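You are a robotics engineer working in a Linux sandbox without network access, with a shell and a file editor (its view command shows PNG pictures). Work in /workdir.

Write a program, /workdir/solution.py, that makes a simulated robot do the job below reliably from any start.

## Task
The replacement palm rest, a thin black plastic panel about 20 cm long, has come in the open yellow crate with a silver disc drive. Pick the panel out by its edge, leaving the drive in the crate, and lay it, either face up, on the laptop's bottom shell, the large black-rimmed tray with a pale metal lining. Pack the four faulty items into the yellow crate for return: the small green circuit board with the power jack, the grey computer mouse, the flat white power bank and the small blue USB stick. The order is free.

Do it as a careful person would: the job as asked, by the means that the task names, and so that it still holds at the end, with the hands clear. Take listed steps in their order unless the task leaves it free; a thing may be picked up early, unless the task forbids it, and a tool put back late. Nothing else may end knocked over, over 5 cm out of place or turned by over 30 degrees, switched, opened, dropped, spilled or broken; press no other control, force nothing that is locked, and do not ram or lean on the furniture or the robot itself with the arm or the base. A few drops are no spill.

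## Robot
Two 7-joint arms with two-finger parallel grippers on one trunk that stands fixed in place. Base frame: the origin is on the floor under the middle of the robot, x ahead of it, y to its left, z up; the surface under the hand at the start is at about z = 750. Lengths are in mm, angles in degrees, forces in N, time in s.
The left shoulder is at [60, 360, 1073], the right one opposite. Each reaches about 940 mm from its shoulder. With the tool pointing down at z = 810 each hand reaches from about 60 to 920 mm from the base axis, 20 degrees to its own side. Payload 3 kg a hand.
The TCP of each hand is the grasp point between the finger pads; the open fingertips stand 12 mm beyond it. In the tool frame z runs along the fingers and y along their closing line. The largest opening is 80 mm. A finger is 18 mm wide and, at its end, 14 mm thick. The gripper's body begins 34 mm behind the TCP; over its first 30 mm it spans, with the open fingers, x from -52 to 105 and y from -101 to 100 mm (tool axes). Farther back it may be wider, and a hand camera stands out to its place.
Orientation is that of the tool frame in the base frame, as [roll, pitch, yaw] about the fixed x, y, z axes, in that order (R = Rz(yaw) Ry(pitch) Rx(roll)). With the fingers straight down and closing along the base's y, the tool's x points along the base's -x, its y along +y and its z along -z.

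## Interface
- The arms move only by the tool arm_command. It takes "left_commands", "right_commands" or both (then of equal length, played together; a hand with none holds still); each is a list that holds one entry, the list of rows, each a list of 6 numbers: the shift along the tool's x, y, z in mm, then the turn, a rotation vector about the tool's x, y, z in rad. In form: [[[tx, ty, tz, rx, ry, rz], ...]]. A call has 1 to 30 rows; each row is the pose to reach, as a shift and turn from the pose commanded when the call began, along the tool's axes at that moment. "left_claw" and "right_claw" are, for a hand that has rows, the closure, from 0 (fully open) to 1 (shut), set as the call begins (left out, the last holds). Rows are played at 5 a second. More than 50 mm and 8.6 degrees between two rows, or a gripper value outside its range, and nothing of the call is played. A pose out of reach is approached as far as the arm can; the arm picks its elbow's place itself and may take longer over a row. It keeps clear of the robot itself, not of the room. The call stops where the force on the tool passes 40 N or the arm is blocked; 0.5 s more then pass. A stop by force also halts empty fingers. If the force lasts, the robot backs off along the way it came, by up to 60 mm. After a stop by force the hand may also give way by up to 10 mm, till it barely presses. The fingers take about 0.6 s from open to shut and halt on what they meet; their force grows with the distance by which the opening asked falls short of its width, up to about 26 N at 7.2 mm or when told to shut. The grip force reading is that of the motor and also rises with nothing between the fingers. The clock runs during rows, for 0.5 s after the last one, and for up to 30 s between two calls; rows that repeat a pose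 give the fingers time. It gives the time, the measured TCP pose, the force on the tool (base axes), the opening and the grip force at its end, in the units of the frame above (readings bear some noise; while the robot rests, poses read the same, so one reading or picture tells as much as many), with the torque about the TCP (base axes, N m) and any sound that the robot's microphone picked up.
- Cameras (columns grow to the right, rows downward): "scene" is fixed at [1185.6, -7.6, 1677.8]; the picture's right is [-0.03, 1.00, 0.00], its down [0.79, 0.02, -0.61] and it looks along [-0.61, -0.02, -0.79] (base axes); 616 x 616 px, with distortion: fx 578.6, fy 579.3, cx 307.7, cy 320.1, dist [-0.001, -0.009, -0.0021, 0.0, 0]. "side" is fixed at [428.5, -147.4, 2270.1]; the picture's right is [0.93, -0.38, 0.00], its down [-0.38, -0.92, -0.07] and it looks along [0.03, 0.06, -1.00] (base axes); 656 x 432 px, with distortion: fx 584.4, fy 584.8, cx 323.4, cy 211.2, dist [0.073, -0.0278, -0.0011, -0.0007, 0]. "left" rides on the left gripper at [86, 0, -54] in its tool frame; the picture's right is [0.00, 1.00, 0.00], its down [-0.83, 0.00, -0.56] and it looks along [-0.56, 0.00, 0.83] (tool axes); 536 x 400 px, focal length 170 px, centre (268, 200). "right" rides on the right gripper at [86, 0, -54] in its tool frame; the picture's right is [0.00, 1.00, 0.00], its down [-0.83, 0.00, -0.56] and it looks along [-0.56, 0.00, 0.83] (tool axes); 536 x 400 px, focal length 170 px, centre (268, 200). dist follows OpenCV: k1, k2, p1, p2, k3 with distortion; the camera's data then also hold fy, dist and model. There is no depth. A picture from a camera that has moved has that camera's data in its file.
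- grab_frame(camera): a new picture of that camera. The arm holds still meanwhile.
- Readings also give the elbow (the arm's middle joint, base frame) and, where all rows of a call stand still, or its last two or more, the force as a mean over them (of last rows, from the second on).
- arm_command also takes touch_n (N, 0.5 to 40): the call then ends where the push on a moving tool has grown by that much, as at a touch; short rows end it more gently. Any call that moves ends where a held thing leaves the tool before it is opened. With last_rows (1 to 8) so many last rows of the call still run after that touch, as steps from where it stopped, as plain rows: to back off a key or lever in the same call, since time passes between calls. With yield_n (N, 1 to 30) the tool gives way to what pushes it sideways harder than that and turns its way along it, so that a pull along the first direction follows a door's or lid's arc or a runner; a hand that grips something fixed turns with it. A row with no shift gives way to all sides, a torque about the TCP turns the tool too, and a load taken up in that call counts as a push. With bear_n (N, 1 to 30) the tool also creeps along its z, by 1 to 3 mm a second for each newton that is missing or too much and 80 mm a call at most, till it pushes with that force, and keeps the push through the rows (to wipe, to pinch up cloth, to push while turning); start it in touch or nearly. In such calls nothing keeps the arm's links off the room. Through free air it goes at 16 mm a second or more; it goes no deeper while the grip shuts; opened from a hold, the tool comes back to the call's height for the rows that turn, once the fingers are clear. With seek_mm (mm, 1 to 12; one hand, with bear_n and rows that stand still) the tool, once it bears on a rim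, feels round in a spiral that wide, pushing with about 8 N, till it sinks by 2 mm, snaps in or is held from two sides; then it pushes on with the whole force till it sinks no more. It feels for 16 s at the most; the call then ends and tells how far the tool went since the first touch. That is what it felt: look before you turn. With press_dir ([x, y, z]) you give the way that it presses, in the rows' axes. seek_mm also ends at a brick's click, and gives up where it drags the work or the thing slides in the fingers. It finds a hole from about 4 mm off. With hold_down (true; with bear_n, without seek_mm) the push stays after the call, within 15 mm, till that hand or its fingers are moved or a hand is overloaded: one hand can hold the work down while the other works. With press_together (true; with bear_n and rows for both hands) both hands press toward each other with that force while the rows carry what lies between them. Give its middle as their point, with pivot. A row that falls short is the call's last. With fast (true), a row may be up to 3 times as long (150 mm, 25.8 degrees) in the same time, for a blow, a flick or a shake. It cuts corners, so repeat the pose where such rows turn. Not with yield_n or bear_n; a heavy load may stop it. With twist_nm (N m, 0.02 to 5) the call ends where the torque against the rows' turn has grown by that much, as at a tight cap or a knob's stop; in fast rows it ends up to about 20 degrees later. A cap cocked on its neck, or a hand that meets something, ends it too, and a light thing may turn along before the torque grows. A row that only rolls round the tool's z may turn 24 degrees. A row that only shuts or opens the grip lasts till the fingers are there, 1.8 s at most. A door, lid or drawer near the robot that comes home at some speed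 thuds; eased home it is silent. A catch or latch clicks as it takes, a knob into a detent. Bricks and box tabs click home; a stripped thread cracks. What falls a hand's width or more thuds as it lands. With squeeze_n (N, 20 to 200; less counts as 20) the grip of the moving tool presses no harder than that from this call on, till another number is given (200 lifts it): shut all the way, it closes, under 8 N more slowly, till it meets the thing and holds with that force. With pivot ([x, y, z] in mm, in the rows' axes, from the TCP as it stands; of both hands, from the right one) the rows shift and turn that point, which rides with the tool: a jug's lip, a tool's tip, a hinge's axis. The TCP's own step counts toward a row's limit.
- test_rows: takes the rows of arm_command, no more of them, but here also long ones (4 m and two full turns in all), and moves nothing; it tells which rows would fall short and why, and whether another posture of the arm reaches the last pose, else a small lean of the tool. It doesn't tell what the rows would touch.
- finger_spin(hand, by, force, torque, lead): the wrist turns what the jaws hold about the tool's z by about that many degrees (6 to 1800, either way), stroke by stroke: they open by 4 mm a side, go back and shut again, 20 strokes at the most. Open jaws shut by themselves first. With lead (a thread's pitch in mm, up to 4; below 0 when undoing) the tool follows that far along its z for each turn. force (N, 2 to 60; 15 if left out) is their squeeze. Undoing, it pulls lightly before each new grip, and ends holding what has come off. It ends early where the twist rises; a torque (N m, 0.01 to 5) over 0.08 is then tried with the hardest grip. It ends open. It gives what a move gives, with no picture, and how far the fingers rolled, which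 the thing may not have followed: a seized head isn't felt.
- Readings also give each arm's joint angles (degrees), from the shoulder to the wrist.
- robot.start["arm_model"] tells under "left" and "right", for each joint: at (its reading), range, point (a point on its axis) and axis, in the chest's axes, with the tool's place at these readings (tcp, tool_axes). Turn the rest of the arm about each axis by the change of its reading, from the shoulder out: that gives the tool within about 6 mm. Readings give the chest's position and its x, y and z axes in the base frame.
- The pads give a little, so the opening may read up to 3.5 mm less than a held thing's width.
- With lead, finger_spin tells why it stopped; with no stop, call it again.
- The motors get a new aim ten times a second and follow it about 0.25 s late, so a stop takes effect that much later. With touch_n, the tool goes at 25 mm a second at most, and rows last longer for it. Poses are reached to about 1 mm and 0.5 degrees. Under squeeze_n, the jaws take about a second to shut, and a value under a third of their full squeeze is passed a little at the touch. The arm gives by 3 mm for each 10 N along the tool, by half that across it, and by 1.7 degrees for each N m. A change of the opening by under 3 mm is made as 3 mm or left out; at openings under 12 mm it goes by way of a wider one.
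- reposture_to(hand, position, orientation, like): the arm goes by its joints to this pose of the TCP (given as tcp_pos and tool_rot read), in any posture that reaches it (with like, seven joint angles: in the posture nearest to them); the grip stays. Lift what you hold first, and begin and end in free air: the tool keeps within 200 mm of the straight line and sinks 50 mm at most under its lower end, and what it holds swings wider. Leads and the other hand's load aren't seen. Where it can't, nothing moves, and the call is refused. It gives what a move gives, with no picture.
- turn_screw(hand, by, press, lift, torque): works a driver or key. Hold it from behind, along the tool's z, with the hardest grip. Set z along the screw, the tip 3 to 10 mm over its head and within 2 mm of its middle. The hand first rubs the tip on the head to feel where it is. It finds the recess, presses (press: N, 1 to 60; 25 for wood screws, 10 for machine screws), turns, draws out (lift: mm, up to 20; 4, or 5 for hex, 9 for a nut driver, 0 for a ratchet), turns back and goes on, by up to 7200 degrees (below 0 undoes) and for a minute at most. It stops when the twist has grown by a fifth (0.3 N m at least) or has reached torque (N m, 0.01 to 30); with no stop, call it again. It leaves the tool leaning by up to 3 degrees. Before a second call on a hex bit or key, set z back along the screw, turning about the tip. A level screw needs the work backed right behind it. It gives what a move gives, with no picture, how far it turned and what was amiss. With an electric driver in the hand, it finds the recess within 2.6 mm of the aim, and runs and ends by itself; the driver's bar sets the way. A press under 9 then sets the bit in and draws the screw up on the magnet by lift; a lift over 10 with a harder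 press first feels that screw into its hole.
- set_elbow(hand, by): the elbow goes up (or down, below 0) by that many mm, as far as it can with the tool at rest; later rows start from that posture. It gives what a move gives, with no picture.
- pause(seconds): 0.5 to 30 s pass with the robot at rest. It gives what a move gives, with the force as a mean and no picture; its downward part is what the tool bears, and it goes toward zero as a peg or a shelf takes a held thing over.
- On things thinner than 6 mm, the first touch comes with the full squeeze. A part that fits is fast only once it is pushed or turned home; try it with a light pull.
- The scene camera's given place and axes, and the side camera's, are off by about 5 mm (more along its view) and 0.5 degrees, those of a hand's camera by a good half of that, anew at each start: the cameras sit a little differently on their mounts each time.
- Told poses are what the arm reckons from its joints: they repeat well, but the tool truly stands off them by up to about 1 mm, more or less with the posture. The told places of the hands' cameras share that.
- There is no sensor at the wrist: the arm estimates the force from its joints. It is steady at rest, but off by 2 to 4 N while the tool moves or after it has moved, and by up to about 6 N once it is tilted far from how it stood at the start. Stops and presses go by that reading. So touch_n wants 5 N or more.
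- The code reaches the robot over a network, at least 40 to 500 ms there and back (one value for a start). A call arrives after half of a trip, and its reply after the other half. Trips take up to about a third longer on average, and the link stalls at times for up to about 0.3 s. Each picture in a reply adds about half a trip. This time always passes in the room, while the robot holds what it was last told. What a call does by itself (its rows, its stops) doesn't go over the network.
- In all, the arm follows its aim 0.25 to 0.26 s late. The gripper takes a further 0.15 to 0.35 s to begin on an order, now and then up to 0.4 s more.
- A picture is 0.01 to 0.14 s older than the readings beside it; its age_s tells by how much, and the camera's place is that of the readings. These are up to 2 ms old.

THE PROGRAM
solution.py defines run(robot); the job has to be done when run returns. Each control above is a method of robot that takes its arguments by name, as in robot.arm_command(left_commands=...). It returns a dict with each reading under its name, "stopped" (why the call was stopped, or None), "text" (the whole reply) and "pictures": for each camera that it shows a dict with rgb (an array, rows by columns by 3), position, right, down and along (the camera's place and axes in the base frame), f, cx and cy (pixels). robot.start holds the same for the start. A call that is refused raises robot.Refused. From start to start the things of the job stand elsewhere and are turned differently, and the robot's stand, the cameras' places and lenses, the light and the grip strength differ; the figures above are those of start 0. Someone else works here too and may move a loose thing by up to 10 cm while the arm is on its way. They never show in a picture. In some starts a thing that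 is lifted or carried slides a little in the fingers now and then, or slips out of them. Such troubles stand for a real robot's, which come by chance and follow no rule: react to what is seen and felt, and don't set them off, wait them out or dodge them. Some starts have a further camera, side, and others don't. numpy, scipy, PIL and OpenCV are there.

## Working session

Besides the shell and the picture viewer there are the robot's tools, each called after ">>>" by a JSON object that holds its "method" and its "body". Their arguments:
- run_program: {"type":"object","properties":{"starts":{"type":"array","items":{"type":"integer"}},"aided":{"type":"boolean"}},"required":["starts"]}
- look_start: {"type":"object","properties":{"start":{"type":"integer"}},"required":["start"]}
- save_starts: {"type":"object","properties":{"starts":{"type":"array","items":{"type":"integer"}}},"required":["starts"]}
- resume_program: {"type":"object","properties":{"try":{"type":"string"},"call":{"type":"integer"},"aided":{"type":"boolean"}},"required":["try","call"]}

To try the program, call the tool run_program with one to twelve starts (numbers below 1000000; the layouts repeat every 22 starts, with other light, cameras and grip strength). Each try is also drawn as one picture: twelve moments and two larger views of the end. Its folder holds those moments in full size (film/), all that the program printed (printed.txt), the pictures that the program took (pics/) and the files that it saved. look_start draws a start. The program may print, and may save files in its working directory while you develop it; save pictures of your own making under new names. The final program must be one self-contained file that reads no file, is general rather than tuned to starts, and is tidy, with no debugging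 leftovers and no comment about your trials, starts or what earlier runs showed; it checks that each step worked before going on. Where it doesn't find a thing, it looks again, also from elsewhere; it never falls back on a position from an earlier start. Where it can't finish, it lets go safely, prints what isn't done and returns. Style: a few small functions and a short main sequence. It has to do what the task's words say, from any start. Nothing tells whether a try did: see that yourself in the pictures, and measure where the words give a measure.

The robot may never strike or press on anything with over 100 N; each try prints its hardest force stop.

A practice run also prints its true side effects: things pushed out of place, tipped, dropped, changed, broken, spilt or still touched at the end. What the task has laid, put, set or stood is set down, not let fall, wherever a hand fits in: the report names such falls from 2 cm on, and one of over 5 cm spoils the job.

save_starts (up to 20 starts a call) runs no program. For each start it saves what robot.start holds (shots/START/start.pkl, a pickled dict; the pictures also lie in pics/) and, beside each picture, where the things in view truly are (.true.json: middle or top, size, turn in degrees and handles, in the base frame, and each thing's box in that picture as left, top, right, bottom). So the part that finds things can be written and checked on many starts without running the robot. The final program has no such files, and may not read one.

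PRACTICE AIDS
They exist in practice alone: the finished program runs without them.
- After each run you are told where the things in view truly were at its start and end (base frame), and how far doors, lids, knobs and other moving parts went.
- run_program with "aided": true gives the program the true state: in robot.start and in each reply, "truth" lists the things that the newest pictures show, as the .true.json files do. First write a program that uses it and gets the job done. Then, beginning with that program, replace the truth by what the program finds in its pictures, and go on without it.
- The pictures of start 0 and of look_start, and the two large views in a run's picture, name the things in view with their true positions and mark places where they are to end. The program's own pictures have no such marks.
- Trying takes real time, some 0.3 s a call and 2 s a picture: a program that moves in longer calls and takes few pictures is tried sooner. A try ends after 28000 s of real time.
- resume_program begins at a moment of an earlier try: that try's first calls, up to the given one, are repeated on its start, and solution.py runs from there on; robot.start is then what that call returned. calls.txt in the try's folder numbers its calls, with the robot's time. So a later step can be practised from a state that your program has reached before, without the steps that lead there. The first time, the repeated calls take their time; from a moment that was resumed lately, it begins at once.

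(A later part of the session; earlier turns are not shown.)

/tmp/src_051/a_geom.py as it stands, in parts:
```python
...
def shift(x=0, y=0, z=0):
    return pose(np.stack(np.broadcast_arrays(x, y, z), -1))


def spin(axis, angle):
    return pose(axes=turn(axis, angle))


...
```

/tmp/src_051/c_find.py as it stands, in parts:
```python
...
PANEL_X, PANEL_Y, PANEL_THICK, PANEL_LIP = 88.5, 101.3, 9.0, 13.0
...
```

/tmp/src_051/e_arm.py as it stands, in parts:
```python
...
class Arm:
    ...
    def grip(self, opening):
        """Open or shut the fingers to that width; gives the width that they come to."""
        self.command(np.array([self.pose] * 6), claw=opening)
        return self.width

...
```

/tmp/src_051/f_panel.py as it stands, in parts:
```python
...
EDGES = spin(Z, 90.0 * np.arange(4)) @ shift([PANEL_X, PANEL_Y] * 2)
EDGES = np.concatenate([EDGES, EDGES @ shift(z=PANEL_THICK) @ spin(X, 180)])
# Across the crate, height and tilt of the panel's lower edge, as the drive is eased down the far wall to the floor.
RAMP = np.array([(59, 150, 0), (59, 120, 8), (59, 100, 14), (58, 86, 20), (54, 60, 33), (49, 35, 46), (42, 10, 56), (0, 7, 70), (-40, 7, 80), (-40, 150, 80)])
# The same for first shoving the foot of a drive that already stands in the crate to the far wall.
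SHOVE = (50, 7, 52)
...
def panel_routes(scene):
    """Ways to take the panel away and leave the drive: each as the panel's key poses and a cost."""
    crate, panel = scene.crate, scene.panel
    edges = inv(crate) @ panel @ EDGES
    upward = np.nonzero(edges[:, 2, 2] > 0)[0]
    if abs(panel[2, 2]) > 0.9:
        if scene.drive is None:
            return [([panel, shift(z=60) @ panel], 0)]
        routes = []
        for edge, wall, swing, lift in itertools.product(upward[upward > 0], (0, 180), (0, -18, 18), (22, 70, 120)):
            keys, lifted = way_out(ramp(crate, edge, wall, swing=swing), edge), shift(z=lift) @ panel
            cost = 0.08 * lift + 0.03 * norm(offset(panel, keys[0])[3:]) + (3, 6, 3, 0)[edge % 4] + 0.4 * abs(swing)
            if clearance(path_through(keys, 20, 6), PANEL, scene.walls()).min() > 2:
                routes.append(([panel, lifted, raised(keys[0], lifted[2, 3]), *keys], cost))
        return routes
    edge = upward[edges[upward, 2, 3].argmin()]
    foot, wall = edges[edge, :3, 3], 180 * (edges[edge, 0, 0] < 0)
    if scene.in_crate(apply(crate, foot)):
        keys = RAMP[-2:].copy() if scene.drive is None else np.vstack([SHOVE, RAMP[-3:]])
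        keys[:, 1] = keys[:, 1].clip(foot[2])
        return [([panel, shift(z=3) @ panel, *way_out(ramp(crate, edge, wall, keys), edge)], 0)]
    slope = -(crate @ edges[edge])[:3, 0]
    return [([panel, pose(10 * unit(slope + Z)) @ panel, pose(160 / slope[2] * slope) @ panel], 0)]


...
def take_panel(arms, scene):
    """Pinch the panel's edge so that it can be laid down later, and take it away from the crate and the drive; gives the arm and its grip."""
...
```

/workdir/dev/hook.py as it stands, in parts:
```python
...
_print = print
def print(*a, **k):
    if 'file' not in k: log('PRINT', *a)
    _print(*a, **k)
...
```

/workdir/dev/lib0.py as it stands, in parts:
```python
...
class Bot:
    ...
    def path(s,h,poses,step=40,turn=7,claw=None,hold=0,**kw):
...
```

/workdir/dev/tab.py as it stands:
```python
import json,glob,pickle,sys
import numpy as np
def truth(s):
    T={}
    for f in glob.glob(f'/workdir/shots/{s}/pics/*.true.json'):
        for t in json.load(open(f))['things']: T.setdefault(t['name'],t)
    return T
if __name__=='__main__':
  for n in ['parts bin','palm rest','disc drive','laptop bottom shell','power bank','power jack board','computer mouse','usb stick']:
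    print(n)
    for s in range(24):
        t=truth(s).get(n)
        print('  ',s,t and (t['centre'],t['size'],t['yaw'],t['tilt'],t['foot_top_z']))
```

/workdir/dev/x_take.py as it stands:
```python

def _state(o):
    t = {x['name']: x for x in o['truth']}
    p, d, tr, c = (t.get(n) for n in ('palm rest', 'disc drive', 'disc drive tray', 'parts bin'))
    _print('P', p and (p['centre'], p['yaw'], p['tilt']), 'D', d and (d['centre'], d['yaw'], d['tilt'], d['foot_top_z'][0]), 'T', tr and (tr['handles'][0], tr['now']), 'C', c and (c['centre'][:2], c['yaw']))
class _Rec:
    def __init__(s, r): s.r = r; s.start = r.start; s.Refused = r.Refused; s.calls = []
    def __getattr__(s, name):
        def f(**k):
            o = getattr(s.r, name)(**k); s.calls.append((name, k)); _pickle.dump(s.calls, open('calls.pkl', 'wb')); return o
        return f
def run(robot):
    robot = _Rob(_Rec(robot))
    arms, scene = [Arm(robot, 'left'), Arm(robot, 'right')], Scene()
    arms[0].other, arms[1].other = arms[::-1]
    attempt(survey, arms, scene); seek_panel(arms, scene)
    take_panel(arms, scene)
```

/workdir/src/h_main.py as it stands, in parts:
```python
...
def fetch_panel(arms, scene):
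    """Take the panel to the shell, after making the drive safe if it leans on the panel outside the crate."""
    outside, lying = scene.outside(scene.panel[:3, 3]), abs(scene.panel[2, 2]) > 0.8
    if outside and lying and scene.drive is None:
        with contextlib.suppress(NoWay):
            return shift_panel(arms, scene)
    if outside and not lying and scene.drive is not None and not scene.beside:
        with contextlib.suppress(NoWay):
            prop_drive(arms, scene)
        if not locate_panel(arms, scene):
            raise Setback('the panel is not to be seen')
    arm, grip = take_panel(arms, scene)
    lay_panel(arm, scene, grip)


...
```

```bash
cd /workdir; python3 - <<'E'
import sys; sys.path.insert(0,'dev')
from tab import *
for s in range(40):
    t=truth(s)
    if 'disc drive eject button' in t: print(s,t['disc drive eject button'],t['disc drive'],t.get('disc drive tray'))
E
grep -h "eject" runs/*/log.txt | head; grep -n -B12 -A6 TRAY runs/028_start78/log.txt | cut -c1-230 | head -90
```

```text
0 {'name': 'disc drive eject button', 'centre': [477.0, -123.0, 890.0], 'moves': 'slides', 'axis': [-0.12, 0.99, 0.0], 'now': -0.0, 'shut_open': [0.0, 2.0]} {'name': 'disc drive', 'centre': [456.0, -58.0, 890.0], 'size': [128.0, 126.0, 13.0], 'yaw': -173.0, 'tilt': 0, 'foot_top_z': [884.0, 897.0], 'box': [286, 175, 359, 248]} {'name': 'disc drive tray', 'centre': [452.0, -69.0, 889.0], 'handles': [[464.0, -123.0, 892.0]], 'moves': 'slides', 'axis': [0.12, -0.99, 0.0], 'now': 0.0, 'shut_open': [0.0, 95.0], 'box': [312, 222, 360, 249]}
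3 {'name': 'disc drive eject button', 'centre': [477.0, -23.0, 890.0], 'moves': 'slides', 'axis': [-0.12, 0.99, 0.0], 'now': -0.0, 'shut_open': [0.0, 2.0]} {'name': 'disc drive', 'centre': [456.0, 42.0, 890.0], 'size': [128.0, 126.0, 13.0], 'yaw': -173.0, 'tilt': 0, 'foot_top_z': [884.0, 897.0], 'box': [333, 143, 405, 213]} {'name': 'disc drive tray', 'centre': [452.0, 31.0, 889.0], 'handles': [[464.0, -23.0, 892.0]], 'moves': 'slides', 'axis': [0.12, -0.99, 0.0], 'now': 0.0, 'shut_open': [0.0, 95.0], 'box': [332, 142, 380, 167]}
6 {'name': 'disc drive eject button', 'centre': [427.0, -73.0, 890.0], 'moves': 'slides', 'axis': [-0.12, 0.99, 0.0], 'now': -0.0, 'shut_open': [0.0, 2.0]} {'name': 'disc drive', 'centre': [406.0, -8.0, 890.0], 'size': [128.0, 126.0, 13.0], 'yaw': -173.0, 'tilt': 0, 'foot_top_z': [884.0, 897.0], 'box': [341, 189, 422, 268]} {'name': 'disc drive tray', 'centre': [402.0, -19.0, 889.0], 'handles': [[414.0, -73.0, 892.0]], 'moves': 'slides', 'axis': [0.12, -0.99, 0.0], 'now': 0.0, 'shut_open': [0.0, 95.0], 'box': [392, 188, 424, 239]}
17 {'name': 'disc drive eject button', 'centre': [377.0, -173.0, 890.0], 'moves': 'slides', 'axis': [-0.12, 0.99, 0.0], 'now': -0.0, 'shut_open': [0.0, 2.0]} {'name': 'disc drive', 'centre': [356.0, -108.0, 890.0], 'size': [128.0, 126.0, 13.0], 'yaw': -173.0, 'tilt': 0, 'foot_top_z': [884.0, 897.0], 'box': [359, 202, 424, 267]} {'name': 'disc drive tray', 'centre': [352.0, -119.0, 889.0], 'handles': [[364.0, -173.0, 892.0]], 'moves': 'slides', 'axis': [0.12, -0.99, 0.0], 'now': 0.0, 'shut_open': [0.0, 95.0], 'box': [409, 202, 426, 253]}
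18 {'name': 'disc drive eject button', 'centre': [427.0, -123.0, 890.0], 'moves': 'slides', 'axis': [-0.12, 0.99, 0.0], 'now': -0.0, 'shut_open': [0.0, 2.0]} {'name': 'disc drive', 'centre': [406.0, -58.0, 890.0], 'size': [128.0, 126.0, 13.0], 'yaw': -173.0, 'tilt': 0, 'foot_top_z': [884.0, 897.0], 'box': [339, 218, 398, 280]} {'name': 'disc drive tray', 'centre': [402.0, -69.0, 889.0], 'handles': [[414.0, -123.0, 892.0]], 'moves': 'slides', 'axis': [0.12, -0.99, 0.0], 'now': 0.0, 'shut_open': [0.0, 95.0], 'box': [398, 220, 400, 280]}
21 {'name': 'disc drive eject button', 'centre': [377.0, -173.0, 890.0], 'moves': 'slides', 'axis': [-0.12, 0.99, 0.0], 'now': -0.0, 'shut_open': [0.0, 2.0]} {'name': 'disc drive', 'centre': [356.0, -108.0, 890.0], 'size': [128.0, 126.0, 13.0], 'yaw': -173.0, 'tilt': 0, 'foot_top_z': [884.0, 897.0], 'box': [244, 187, 295, 237]} {'name': 'disc drive tray', 'centre': [352.0, -119.0, 889.0], 'handles': [[364.0, -173.0, 892.0]], 'moves': 'slides', 'axis': [0.12, -0.99, 0.0], 'now': 0.0, 'shut_open': [0.0, 95.0], 'box': [244, 192, 247, 211]}
22 {'name': 'disc drive eject button', 'centre': [477.0, -123.0, 890.0], 'moves': 'slides', 'axis': [-0.12, 0.99, 0.0], 'now': -0.0, 'shut_open': [0.0, 2.0]} {'name': 'disc drive', 'centre': [456.0, -58.0, 890.0], 'size': [128.0, 126.0, 13.0], 'yaw': -173.0, 'tilt': 0, 'foot_top_z': [884.0, 897.0], 'box': [300, 166, 352, 229]} {'name': 'disc drive tray', 'centre': [452.0, -69.0, 889.0], 'handles': [[464.0, -123.0, 892.0]], 'moves': 'slides', 'axis': [0.12, -0.99, 0.0], 'now': 0.0, 'shut_open': [0.0, 95.0]}
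24 {'name': 'disc drive eject button', 'centre': [377.0, -123.0, 890.0], 'moves': 'slides', 'axis': [-0.12, 0.99, 0.0], 'now': -0.0, 'shut_open': [0.0, 2.0]} {'name': 'disc drive', 'centre': [356.0, -58.0, 890.0], 'size': [128.0, 126.0, 13.0], 'yaw': -173.0, 'tilt': 0, 'foot_top_z': [884.0, 897.0], 'box': [310, 123, 384, 196]} {'name': 'disc drive tray', 'centre': [352.0, -69.0, 889.0], 'handles': [[364.0, -123.0, 892.0]], 'moves': 'slides', 'axis': [0.12, -0.99, 0.0], 'now': 0.0, 'shut_open': [0.0, 95.0], 'box': [310, 122, 354, 153]}
25 {'name': 'disc drive eject button', 'centre': [477.0, -23.0, 890.0], 'moves': 'slides', 'axis': [-0.12, 0.99, 0.0], 'now': -0.0, 'shut_open': [0.0, 2.0]} {'name': 'disc drive', 'centre': [456.0, 42.0, 890.0], 'size': [128.0, 126.0, 13.0], 'yaw': -173.0, 'tilt': 0, 'foot_top_z': [884.0, 897.0], 'box': [286, 129, 360, 202]} {'name': 'disc drive tray', 'centre': [452.0, 31.0, 889.0], 'handles': [[464.0, -23.0, 892.0]], 'moves': 'slides', 'axis': [0.12, -0.99, 0.0], 'now': 0.0, 'shut_open': [0.0, 95.0], 'box': [284, 160, 319, 204]}
36 {'name': 'disc drive eject button', 'centre': [427.0, -73.0, 890.0], 'moves': 'slides', 'axis': [-0.12, 0.99, 0.0], 'now': -0.0, 'shut_open': [0.0, 2.0]} {'name': 'disc drive', 'centre': [406.0, -8.0, 890.0], 'size': [128.0, 126.0, 13.0], 'yaw': -173.0, 'tilt': 0, 'foot_top_z': [884.0, 897.0], 'box': [273, 166, 338, 230]} {'name': 'disc drive tray', 'centre': [402.0, -19.0, 889.0], 'handles': [[414.0, -73.0, 892.0]], 'moves': 'slides', 'axis': [0.12, -0.99, 0.0], 'now': 0.0, 'shut_open': [0.0, 95.0], 'box': [273, 165, 308, 195]}
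 576.8  602 #285       truth moved disc drive eject button [417.0, -113.0, 823.0] -> [420.0, -113.0, 822.0] None None
 134.5  166 #54       truth moved disc drive eject button [477.0, -123.0, 890.0] -> [499.0, -28.0, 851.0] None None
 114.9  167 #47       truth moved disc drive eject button [314.0, -177.0, 821.0] -> [329.0, -177.0, 825.0] None None
 214.1  294 #81       truth moved disc drive eject button [329.0, -177.0, 825.0] -> [336.0, -177.0, 823.0] None None
 388.6  552 #162       truth moved disc drive eject button [334.0, -177.0, 823.0] -> [336.0, -177.0, 821.0] None None
 149.7  208 #63       truth moved disc drive eject button [377.0, -123.0, 890.0] -> [385.0, -12.0, 862.0] None None
 192.2  265 #78       truth moved disc drive eject button [385.0, -12.0, 862.0] -> [409.0, -58.0, 760.0] None None
 108.7  155 #41       truth moved disc drive eject button [477.0, -123.0, 891.0] -> [501.0, -80.0, 1009.0] None None
 114.0  163 #42       truth moved disc drive eject button [501.0, -80.0, 1009.0] -> [510.0, -55.0, 865.0] None None
 119.2  173 #43       truth moved disc drive eject button [510.0, -55.0, 865.0] -> [487.0, -76.0, 757.0] None None
52-  79.7  125 #40 find_panel (array([415.2, -24.1, 847. ,  62.4,  -0.1,   4.8]), np.float64(49.7), ([414.0, -26.0, 847.0], -175.0, 62))
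53-  79.7  125 #40 find_shape ('drive', array([416. , -44.9, 812.7,   4.8]), 0.8, ([414.0, -53.0, 816.0], -175.0, 62), 'pic', 14)
54-  79.7  126 #40 best_ways (294, 42, (np.float64(1.6), 0.0, 'right', False))
55-  85.4  132 #41       arm r 3 [ 442.1  -85.6 1120.5] [180.  -2. -65.] w 80.1 F [-0.2, 1.2, 0.2] q [ 42 -15  -5 128  -4  68 -77]  
56-  88.3  136 #42       arm r 11 [ 409.9   37.5 1119.6] [152.   0.   5.] w 80.1 F [1.8, -1.3, -0.2] q [  51    8    5   99  -18   94 -127]  
57-  90.5  139 #43       arm r 6 [ 410.2   37.7 1119.2] [152.   0.   5.] w 32.2 F [1.5, -1.6, -0.4] q [  51    8    5   99  -18   94 -127]  
58-  92.0  141 #44       arm r 4 [410.2  38.1 981.2] [152.   0.   5.] w 32.2 F [0.1, -0.5, -0.9] q [  53   15    2  111  -18   77 -122]  
59-  95.0  144 #45       arm r 9 [411.3  19.  926.1] [152.  -0.   5.] w 32.2 F [0.4, -0.2, 0.0] q [  52   17    1  117  -20   69 -121]  
60-  97.4  147 #46       arm r 6 [411.2  18.8 926.3] [152.  -0.   5.] w 8.8 F [0.4, 0.0, -0.1] q [  52   17    1  117  -20   69 -120]  
61-  97.4  147 #46       INHAND palm rest [-1.5  2.7 91.1] tilt 62
62- 102.7  156 #47       truth moved disc drive [414.0, -54.0, 816.0] -> [413.0, -47.0, 810.0] -175.0 51
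63- 102.7  156 #47       truth moved disc drive tray [410.0, -58.0, 806.0] -> [409.0, -54.0, 801.0] None None
64: 102.7  156 #47       TRAY disc drive tray 0.8
65- 102.7  156 #47       arm r 23 [ 420.7   -6.7 1089.8] [170.   0.   5.] w 8.8 F [1.1, 1.3, -2.1] q [  45   -4    2  120   -7   71 -135]  
66- 102.7  156 #47 take_panel (array([ 0. , 90.3]), array([-0., -1.]))
67- 102.7  156 #47 best_ways (48, 9, (np.float64(15.3), 3.0, 'right', False))
68- 103.8  159 #48       arm r 1 [ 420.9   -6.7 1099.4] [170.   0.   5.] w 8.8 F [1.0, 0.8, -1.6] q [  45   -5    2  119   -7   73 -136]  
69- 106.7  166 #49       arm r 11 [ 781.9  -15.3 1100.1] [-130.    0.    0.] w 8.8 F [-0.2, -0.1, -3.1] q [  17   41   -1   64   53   68 -182]  
70- 108.3  168 #50       truth moved palm rest [781.0, 53.0, 1039.0] -> [781.0, 55.0, 883.0] 180.0 140
--
76- 118.5  188 #53       truth moved palm rest [780.0, 52.0, 819.0] -> [778.0, 49.0, 781.0] -180.0 178
77- 118.5  188 #53       arm r 17 [780.3 -67.7 829.9] [-146.    1.   -0.] w 80.1 F [0.1, 0.9, -1.4] q [  20   56   -4   71   47   53 -192]  
78- 120.3  189 #54       arm r 5 [782.3 -64.  999.8] [-145.   -0.   -0.] w 80.1 F [0.5, 0.3, -1.5] q [  20   43   -6   71   43   63 -183]  
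79- 120.3  189 #54 best_ways (25, 14, (np.float64(7.2), 6.0, 'left', False))
80- 122.8  191 #55       arm r 8 [ 719.6  -82.8 1240.1] [-146.   -0.   -0.] w 80.1 F [1.3, 0.3, -0.3] q [  20   24   -8   67   37   82 -170]  
81- 126.1  195 #56       arm r 13 [ 527.  -327.6 1238.9] [-163.   17.  -90.] w 80.1 F [0.5, 1.2, -0.8] q [ 11 -28 -11 128  13  62 -91]  
82- 129.3  200 #57       arm r 13 [ 329.5 -569.8 1240.6] [180.   0. 180.] w 80.1 F [0.8, -0.5, -0.8] q [-24 -39  -9 129  -6  89 -31]  
83- 134.3  204 #58       arm l 21 [ 715.1   35.1 1000.6] [180. -10. 180.] w 80.1 F [0.4, -1.4, 1.6] q [22 46  5 59  0 85 26]  
84- 134.3  205 #59 find_flat_panel (array([780.,  56., 779.,  96.]), 0.74, ([778.0, 49.0, 781.0], -180.0, 178), 'pic', 15)
85- 134.3  205 #59 best_ways (25, 23, (np.float64(0.4), 0.0, 'right', False))
86- 137.4  209 #60       arm l 8 [ 616.6   82.9 1240.7] [ 180.  -10. -180.] w 80.1 F [0.0, -1.3, 1.9] q [ 21  22   6  62   2 105  27]  
87- 141.6  215 #61       arm l 17 [ 329.5  569.2 1240.1] [-180.   -0.  180.] w 80.1 F [-0.1, -0.9, 2.1] q [  1 -44 -25 129 -17  93 -19]  
88: 146.2  219 #62       TRAY disc drive tray 1.7
89- 146.2  219 #62       arm r 16 [ 370.1  -65.9 1074.3] [-180.  -10.  170.] w 80.1 F [0.7, -0.5, -0.8] q [-13 -26  48 134  27  74  31]  
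90- 146.2  220 #63 best_ways (25, 24, (np.float64(0.2), 0.0, 'right', False))
91- 148.2  223 #64       arm r 1 [ 369.9  -65.1 1080.5] [-180.  -10.  170.] w 80.1 F [0.8, -0.1, -1.8] q [-13 -27  48 134  27  75  31]  
92- 150.6  226 #65       arm r 9 [ 426.5  -74.1 1081.1] [ 180.  -24. -130.] w 80.1 F [0.7, -1.5, -0.9] q [-11   0  50 114  -4  90 -10]  
93- 150.6  227 #66 best_ways (25, 21, (np.float64(0.4), 0.0, 'right', False))
94- 153.2  229 #67       arm r 8 [ 433.4 -178.9 1078.6] [-180.   -0.  -85.] w 80.1 F [-0.1, -0.1, -1.1] q [ -5 -27  29 142  14  63 -80]  
--
131- 195.2  296 #90       arm l 8 [427.  200.4 790.3] [-180.  -15.  140.] w 80.1 F [-0.3, -1.0, 2.0] q [ 14  17   9 145 -12  33  -6]  
132- 195.2  297 #91 find_shape ('USB stick', array([425.7, 203.9, 750. , 140. ]), 0.79, ([420.0, 207.0, 754.0], 140.0, 0), 'pic', 26)
133- 197.8  300 #92       arm l 6 [427.1 200.  789.6] [-180.  -15.  140.] w 48.1 F [0.1, -1.0, 2.3] q [ 14  17   9 145 -12  33  -6]  
134- 199.3  303 #93       arm l 3 [428.6 200.9 767. ] [180. -15. 140.] w 48.1 F [-1.4, -1.4, 1.8] q [ 18  21   6 144 -13  31  -5]  
135- 201.6  306 #94       arm l 6 [428.7 200.8 766.9] [180. -15. 140.] w 16.9 F [-1.4, -1.5, 2.1] q [ 18  21   6 144 -13  30  -5]  
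136- 201.6  306 #94       INHAND usb stick [ 7.   0.5 14.3] tilt 1
137- 201.6  306 #94 pick ('left', 18, array([   3.3,   -0.5,  -16.9,   24. ,    0.3, -178.4]))
138- 205.4  312 #95       arm l 16 [483.4 -38.7 919.2] [-180.   -8.   95.] w 16.9 F [0.9, 0.4, 1.6] q [ 26  21  19 114 -15  53 -31]  
139- 205.4  313 #96 fit_crate [-0.6 -0.1  0.   0.   0.  -0.3] 32.0 [426.2 -72.6  94.5] ([425.0, -73.0, 812.0], 95.0, 0)
140- 211.7  320 #97       truth moved usb stick [483.0, -30.0, 905.0] -> [482.0, -30.0, 780.0] 94.0 7
141- 211.7  320 #97       truth moved disc drive [414.0, -48.0, 810.0] -> [414.0, -68.0, 760.0] -175.0 0
142- 211.7  320 #97       truth moved disc drive tray [409.0, -56.0, 800.0] -> [411.0, -85.0, 759.0] None None
143: 211.7  320 #97       TRAY disc drive tray 6.4
144- 211.7  320 #97       arm l 17 [482.7 -39.2 793.3] [-180.   -8.   95.] w 16.9 F [0.1, -0.4, 2.7] q [ 29  35  15 114 -22  40 -26]  
145- 213.7  323 #98       truth moved usb stick [482.0, -30.0, 780.0] -> [500.0, -28.0, 758.0] 92.0 180
146- 213.7  323 #98       arm l 6 [482.7 -39.1 793.4] [-180.   -8.   95.] w 27.0 F [0.3, -0.5, 2.8] q [ 29  35  15 114 -22  40 -26]  
147- 216.0  326 #99       arm l 8 [482.6 -39.4 918.5] [-180.   -8.   95.] w 27.0 F [-0.3, -0.9, 0.9] q [ 26  21  20 115 -15  53 -31]  
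148- 218.6  328 #100       arm l 6 [482.5 -39.4 918.5] [180.  -8.  95.] w 80.1 F [-0.1, -0.7, 1.3] q [ 26  21  20 115 -15  53 -30]  
149- 218.6  328 #100 best_ways (25, 24, (np.float64(0.7), 0.5, 'left', False))
```

```bash
cd /workdir; cat runs/051_start249/printed.txt; ls -d runs/*start175 runs/*start187; for r in runs/*start175 runs/*start187; do echo == $r; grep -n -B9 -A3 "left the tool\|slipped out" $r/log.txt | cut -c1-250 | head -60; done
```

```text
Setback: the circuit board has moved
Setback: the left arm was stopped: stopped in row 10 (left hand): the held thing left the tool; the commanded pose is now the measured one
runs/034_start175
runs/035_start187
runs/036_start187
== runs/034_start175
226- 255.7  360 #108 find_shape ('power bank', array([396.7, 460.2, 750. , 105. ]), 0.72, ([397.0, 459.0, 757.0], -165.0, 0), 'pic', 27)
227- 257.9  362 #109       arm l 4 [396.3 461.4 767.9] [180. -30. 105.] w 80.1 F [1.0, -0.5, -0.6] q [ 31  21 -39 155 -53  20 -30]  
228- 260.2  365 #110       arm l 6 [396.2 461.4 767.7] [-180.  -30.  105.] w 67.5 F [1.0, -0.2, -0.5] q [ 31  21 -39 155 -53  20 -30]  
229- 260.2  365 #110       INHAND power bank [-7.3 -0.8  8.2] tilt 0
230- 260.2  365 #110 pick ('left', 68, array([  -1.3,    0.2,  -17.7,   46.1,   -0. , -174. ]))
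231- 264.1  371 #111       truth moved power bank [396.0, 459.0, 757.0] -> [459.0, 162.0, 832.0] -172.0 17
232- 264.1  371 #111       arm l 16 [459.5 167.4 841.3] [-179.  -13.   98.] w 67.5 F [1.7, -0.2, -2.5] q [ 43  12 -14 142 -12  35 -43]  
233- 267.9  377 #112       truth moved power bank [459.0, 162.0, 832.0] -> [407.0, -133.0, 802.0] 166.0 23
234- 267.9  377 #112       truth moved power jack board [359.0, -104.0, 783.0] -> [326.0, -139.0, 771.0] -109.0 61
235: 267.9  377 #112       arm l 15 [ 377.5 -126.9  949.7] [180.   4.  92.] w 49.9 F [-0.1, 0.7, -0.4] q [ 58  13  -2 122   3  42 -34]  stopped in row 15 (left hand): the held thing left the tool; the commanded pose is now the measured one
236: 267.9  377 #112 PRINT Setback: the left arm was stopped: stopped in row 15 (left hand): the held thing left the tool; the commanded pose is now the measured one
237- 269.8  379 #113       truth moved power jack board [326.0, -139.0, 771.0] -> [330.0, -143.0, 762.0] -92.0 3
238- 269.8  379 #113       arm l 6 [ 377.5 -126.8  949.7] [180.   4.  92.] w 49.9 F [0.1, 0.5, -0.1] q [ 58  13  -2 122   3  42 -34]  
239- 272.0  381 #114       arm l 6 [ 377.5 -126.8  949.7] [180.   4.  92.] w 80.1 F [0.0, 0.8, 0.0] q [ 58  13  -2 122   3  42 -34]  
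--
310- 347.8  483 #160       arm l 14 [ 351.9  107.  1107.3] [180.   0. 150.] w 80.1 F [-0.3, -0.1, 0.0] q [ 40 -30   1 143   0  67  11]  
311- 351.4  487 #161       arm l 14 [ 372.2 -361.3  980.1] [180.   0. 121.] w 80.1 F [-0.1, -0.4, 0.2] q [ 61  55  12  48 -10  78  11]  
312- 354.2  491 #162       arm l 7 [ 372.7 -361.9  818.3] [-180.    0.  121.] w 80.1 F [1.0, 0.1, -0.3] q [ 61  65  11  53 -11  62  11]  
313- 354.2  492 #163 find_shape ('mouse', array([ 380.9, -377.5,  750. ,  126. ]), 0.54, ([374.0, -367.0, 769.0], 31.0, 0), 'pic', 48)
314- 357.4  495 #164       arm l 7 [ 372.  -360.5  764. ] [-180.    0.  121.] w 80.1 F [-0.1, 0.2, -0.9] q [ 61  71  10  50 -11  59  11]  
315- 359.7  497 #165       arm l 6 [ 373.2 -359.7  764. ] [-180.    0.  121.] w 58.1 F [0.7, 0.6, -0.7] q [ 61  71  10  50 -11  59  11]  
316- 359.7  497 #165       INHAND computer mouse [-6.8 -0.9 -5. ] tilt 1
317- 359.7  497 #165 pick ('left', 60, array([  -8.3,   -0.7,  -14. ,    0. ,   -0.3, -179.9]))
318- 361.4  501 #166       truth moved computer mouse [376.0, -366.0, 769.0] -> [355.0, -376.0, 769.0] 37.0 14
319: 361.4  501 #166       arm l 19 [ 381.6 -351.5  889.3] [180.   0. 120.] w 42.0 F [-0.4, -0.1, -0.3] q [ 59  57  11  58 -10  66  10]  stopped in row 6 (left hand): the held thing left the tool; the commanded pose is now the measured one
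320: 361.4  501 #166 PRINT Setback: the left arm was stopped: stopped in row 6 (left hand): the held thing left the tool; the commanded pose is now the measured one
321- 363.3  502 #167       arm l 6 [ 381.8 -351.5  889.4] [180.   0. 120.] w 42.0 F [-0.2, -0.4, 0.2] q [ 59  57  11  58 -11  66  10]  
322- 364.4  503 #168       arm l 2 [ 381.6 -351.1  919.7] [180.   0. 120.] w 42.0 F [0.4, 1.0, 0.1] q [ 59  55  11  57 -10  69  10]  
323- 366.6  505 #169       arm l 6 [ 381.6 -351.2  920. ] [180.   0. 120.] w 80.1 F [0.4, 0.8, 0.8] q [ 59  55  11  57 -10  69  10]  
== runs/035_start187
149- 174.4  267 #78 find_shape ('USB stick', array([337. , 169.6, 750. , 108. ]), 0.73, ([340.0, 164.0, 754.0], -71.0, 0), 'pic', 21)
150- 176.7  269 #79       arm l 6 [337.9 164.9 791.2] [-180.  -30.  109.] w 48.1 F [0.3, 0.0, 0.6] q [ 27  16  12 148 -25  47  -9]  
151- 178.3  271 #80       arm l 3 [337.9 164.4 767.2] [180. -30. 109.] w 48.1 F [-0.2, -0.4, 0.9] q [ 28  20  11 146 -28  44  -6]  
152- 180.4  274 #81       arm l 6 [338.2 164.6 767.3] [180. -30. 109.] w 17.3 F [0.1, 0.1, 0.2] q [ 28  20  11 146 -28  44  -6]  
153- 180.4  274 #81       INHAND usb stick [-6.6 -0.4 10.4] tilt 0
154- 180.4  274 #81 pick ('left', 18, array([  6.1,  -0.4, -17.3, -46.6,  -0.3, 173.8]))
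155- 184.6  281 #82       arm l 18 [257.4 -60.5 923.4] [180. -16.  91.] w 17.3 F [1.9, 1.6, -2.3] q [ 39   7  28 132 -11  57 -15]  
156- 184.6  282 #83 fit_crate [0.8 3.1 0.  0.  0.  0.9] 32.2 [325.7 -76.8 -88.5] ([326.0, -77.0, 812.0], -89.0, 0)
157- 189.8  289 #84       truth moved usb stick [258.0, -65.0, 912.0] -> [257.0, -62.0, 771.0] -90.0 0
158: 189.8  289 #84       arm l 17 [258.  -56.3 809.2] [180. -16.  91.] w 0.0 F [0.3, 0.0, -0.3] q [ 44  22  21 133 -21  43  -6]  stopped in row 16 (left hand): the held thing left the tool; the commanded pose is now the measured one
159: 189.8  289 #84 PRINT Setback: the left arm was stopped: stopped in row 16 (left hand): the held thing left the tool; the commanded pose is now the measured one
160- 191.6  291 #85       arm l 6 [258.1 -56.5 809.3] [180. -16.  91.] w 0.0 F [0.2, 0.2, -0.3] q [ 44  22  21 133 -21  43  -6]  
161- 193.3  293 #86       arm l 6 [258.4 -60.2 919.7] [180. -16.  91.] w 0.0 F [0.5, -0.5, 0.0] q [ 41   7  26 132 -11  56 -15]  
162- 195.7  295 #87       arm l 6 [258.2 -60.3 919.8] [180. -16.  91.] w 79.9 F [0.2, -0.4, 0.0] q [ 41   7  26 132 -11  56 -14]  
--
247- 297.1  424 #135 best_ways (180, 25, (np.float64(35.6), 22.0, 'left'))
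248- 302.8  428 #136       arm l 13 [403.8 304.4 984.8] [-165.   -4.   90.] w 79.9 F [-0.3, -0.6, 0.6] q [  7 -19   3 150   0  65 -80]  
249- 306.0  432 #137       arm l 13 [425.6 306.3 980.4] [180.  12.   3.] w 79.9 F [-0.2, 0.5, -1.2] q [  18  -17  -11  150   -1   59 -168]  
250- 308.1  434 #138       arm l 8 [425.6 307.8 796.5] [-180.   12.    3.] w 79.9 F [-0.2, -0.1, -1.0] q [  19   12  -10  153    9   28 -176]  
251- 308.1  435 #139 find_shape ('power bank', array([391. , 300.9, 750. ,   4. ]), 0.69, ([395.0, 302.0, 758.0], -87.0, 0), 'pic', 38)
252- 310.1  436 #140       arm l 4 [426.5 306.2 766.3] [180.  12.   3.] w 79.9 F [1.3, 0.4, 0.4] q [  17   18   -7  152   13   23 -179]  
253- 312.3  438 #141       arm l 6 [426.5 306.2 766.1] [180.  12.   3.] w 67.8 F [2.2, 0.9, 0.9] q [  17   18   -7  152   13   23 -179]  
254- 312.3  438 #141       INHAND power bank [-30.2   0.4  14.6] tilt 0
255- 312.3  438 #141 pick ('left', 68, array([-32.7,  -0.6, -16.1,  18.6,  -0.2, 178.9]))
256: 313.6  440 #142       arm l 24 [444.1 266.9 829.4] [-177.    8.   13.] w 50.0 F [0.7, 1.0, -0.1] q [  22    8   -8  151    5   30 -158]  stopped in row 4 (left hand): the held thing left the tool; the commanded pose is now the measured one
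257: 313.6  440 #142 PRINT Setback: the left arm was stopped: stopped in row 4 (left hand): the held thing left the tool; the commanded pose is now the measured one
258- 315.3  441 #143       arm l 6 [444.1 266.8 829.5] [-177.    8.   13.] w 50.0 F [0.6, 0.3, 0.1] q [  22    8   -8  151    5   30 -158]  
259- 316.9  443 #144       arm l 5 [446.9 266.5 920.4] [-177.    8.   13.] w 50.0 F [-1.7, 1.5, -0.6] q [  22   -7   -9  150    1   46 -154]  
260- 319.1  444 #145       arm l 6 [446.6 266.4 920.3] [-177.    8.   13.] w 79.9 F [-1.8, 1.5, -0.5] q [  22   -7   -9  150    1   46 -154]  
--
307- 383.8  510 #172       rep l 0 [ 280.3 -330.8 1120.4] [-180.   12.   21.] w 77.8 F [0.4, 1.6, 0.4] q [ 35  48  61  62 -29  87 -74] like [ 38.  59.  58.  64. -36.  75. -74.] 
308- 385.5  512 #173       arm l 5 [ 293.2 -364.1  979.3] [-180.   12.   21.] w 77.8 F [1.4, -0.5, -0.4] q [ 39  58  54  63 -33  75 -75]  
309- 387.5  513 #174       arm l 7 [ 293.5 -363.   819.6] [180.  12.  21.] w 77.8 F [-0.4, 0.8, -0.1] q [ 40  69  49  67 -38  60 -75]  
310- 387.5  514 #175 find_shape ('mouse', array([ 291.4, -365.9,  750. ,   22. ]), 0.47, ([285.0, -367.0, 769.0], -69.0, 0), 'pic', 44)
311- 390.4  517 #176       arm l 7 [ 294.  -362.3  766.2] [-180.   12.   21.] w 77.8 F [0.1, 0.5, -0.4] q [ 42  74  46  64 -39  58 -76]  
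312- 392.6  518 #177       arm l 6 [ 294.1 -362.2  765.8] [-180.   12.   21.] w 57.5 F [0.1, 0.3, -0.6] q [ 42  74  46  64 -39  58 -76]  
313- 392.6  518 #177       INHAND computer mouse [-10.9  -1.   -1. ] tilt 0
314- 392.6  518 #177 pick ('left', 60, array([ -10.9,    0.4,  -15.8,  -18.6,   -0. , -178.8]))
315- 394.0  520 #178       truth moved computer mouse [284.0, -365.0, 769.0] -> [289.0, -368.0, 769.0] -71.0 14
316: 394.0  520 #178       arm l 20 [ 321.2 -340.3  836.3] [-179.   11.   26.] w 41.9 F [-1.5, 0.3, -2.4] q [ 35  66  50  72 -38  60 -70]  stopped in row 5 (left hand): the held thing left the tool; the commanded pose is now the measured one
317: 394.0  520 #178 PRINT Setback: the left arm was stopped: stopped in row 5 (left hand): the held thing left the tool; the commanded pose is now the measured one
318- 395.8  520 #179       arm l 6 [ 321.2 -340.4  836.1] [-179.   11.   26.] w 41.9 F [-1.4, 0.6, -2.5] q [ 35  66  50  72 -38  60 -70]  
319- 397.3  522 #180       arm l 5 [ 324.3 -338.7  920.3] [-179.   11.   26.] w 41.9 F [0.4, -0.1, -1.7] q [ 34  59  52  72 -35  67 -71]  
320- 399.5  523 #181       arm l 6 [ 324.1 -338.8  920.3] [-179.   11.   26.] w 79.9 F [0.3, 0.0, -1.7] q [ 34  59  52  72 -35  67 -71]  
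--
331- 419.0  540 #189       arm l 14 [ 319.2  105.1 1108.8] [-175.    6.  101.] w 79.9 F [-0.4, 0.0, -2.5] q [  4 -42  31 146  29  75 -60]  
332- 422.3  542 #190       arm l 14 [ 306.1 -361.9  982.6] [180.  12.  20.] w 79.9 F [-0.2, 0.6, -2.6] q [ 43  54  44  62 -24  74 -80]  
333- 424.3  544 #191       arm l 7 [ 307.  -360.9  819.2] [180.  12.  20.] w 79.9 F [0.1, -0.3, -0.6] q [ 44  66  39  66 -27  59 -81]  
334- 424.3  545 #192 find_shape ('mouse', array([ 298.2, -365.7,  750. ,   22. ]), 0.43, ([289.0, -368.0, 769.0], -71.0, 14), 'pic', 46)
335- 427.2  547 #193       arm l 7 [ 306.6 -360.7  765.8] [180.  12.  20.] w 79.9 F [0.6, 0.6, 0.2] q [ 46  71  37  63 -28  56 -82]  
336- 429.3  549 #194       arm l 6 [ 306.6 -360.6  765.9] [180.  12.  20.] w 55.1 F [0.6, 0.9, 0.6] q [ 46  71  37  63 -28  56 -82]  
337- 429.3  549 #194       INHAND computer mouse [-19.    0.    0.8] tilt 14
338- 429.3  549 #194 pick ('left', 60, array([ -18.5,   -0.1,  -15.9,  -18.5,    0.3, -179. ]))
339- 431.2  551 #195       truth moved computer mouse [289.0, -367.0, 769.0] -> [343.0, -331.0, 769.0] -76.0 0
340: 431.2  551 #195       arm l 20 [ 353.4 -318.8  863. ] [178.  10.   3.] w 41.9 F [0.8, 0.5, -2.8] q [ 36  60  44  73 -30  63 -99]  stopped in row 7 (left hand): the held thing left the tool; the commanded pose is now the measured one
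341: 431.2  551 #195 PRINT Setback: the left arm was stopped: stopped in row 7 (left hand): the held thing left the tool; the commanded pose is now the measured one
342- 433.0  553 #196       arm l 6 [ 353.4 -318.8  863. ] [178.  10.   3.] w 41.9 F [0.6, 0.8, -2.0] q [ 36  60  44  73 -30  63 -99]  
343- 434.3  553 #197       arm l 4 [ 356.4 -318.4  919.6] [178.  10.   3.] w 41.9 F [0.3, 1.5, -0.8] q [ 35  56  46  72 -28  68 -99]  
344- 436.5  555 #198       arm l 6 [ 355.9 -318.1  920.4] [178.  10.   3.] w 79.9 F [0.2, 1.0, -0.3] q [ 35  55  46  72 -28  68 -99]  
--
== runs/036_start187grep: runs/036_start187/log.txt: No such file or directory
```

```bash
cd /workdir; python3 - <<'E'
p='src/f_panel.py'; s=open(p).read()
s=s.replace("""EDGES = np.concatenate([EDGES, EDGES @ shift(z=PANEL_THICK) @ spin(X, 180)])
""","""EDGES = np.concatenate([EDGES, EDGES @ shift(z=PANEL_THICK) @ spin(X, 180)])
# The cost of letting the drive slide off over each edge: best sideways, where its eject button meets nothing.
EDGE_COSTS = (3, 12, 0, 9)
""")
s=s.replace("(3, 6, 3, 0)[edge % 4]","EDGE_COSTS[edge % 4]")
open(p,'w').write(s)
p='dev/x_take.py'; s=open(p).read()
s=s.replace("    take_panel(arms, scene)\n","""    arm, grip = take_panel(arms, scene)
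    _print('edge', (arm.pose @ inv(grip) @ EDGES)[:4, 2, 3].argmin(), arm.name, grip[:2, 3])
""")
open(p,'w').write(s)
E
./mk src/*.py dev/hook.py dev/x_take.py
```

```text
(no output)
```

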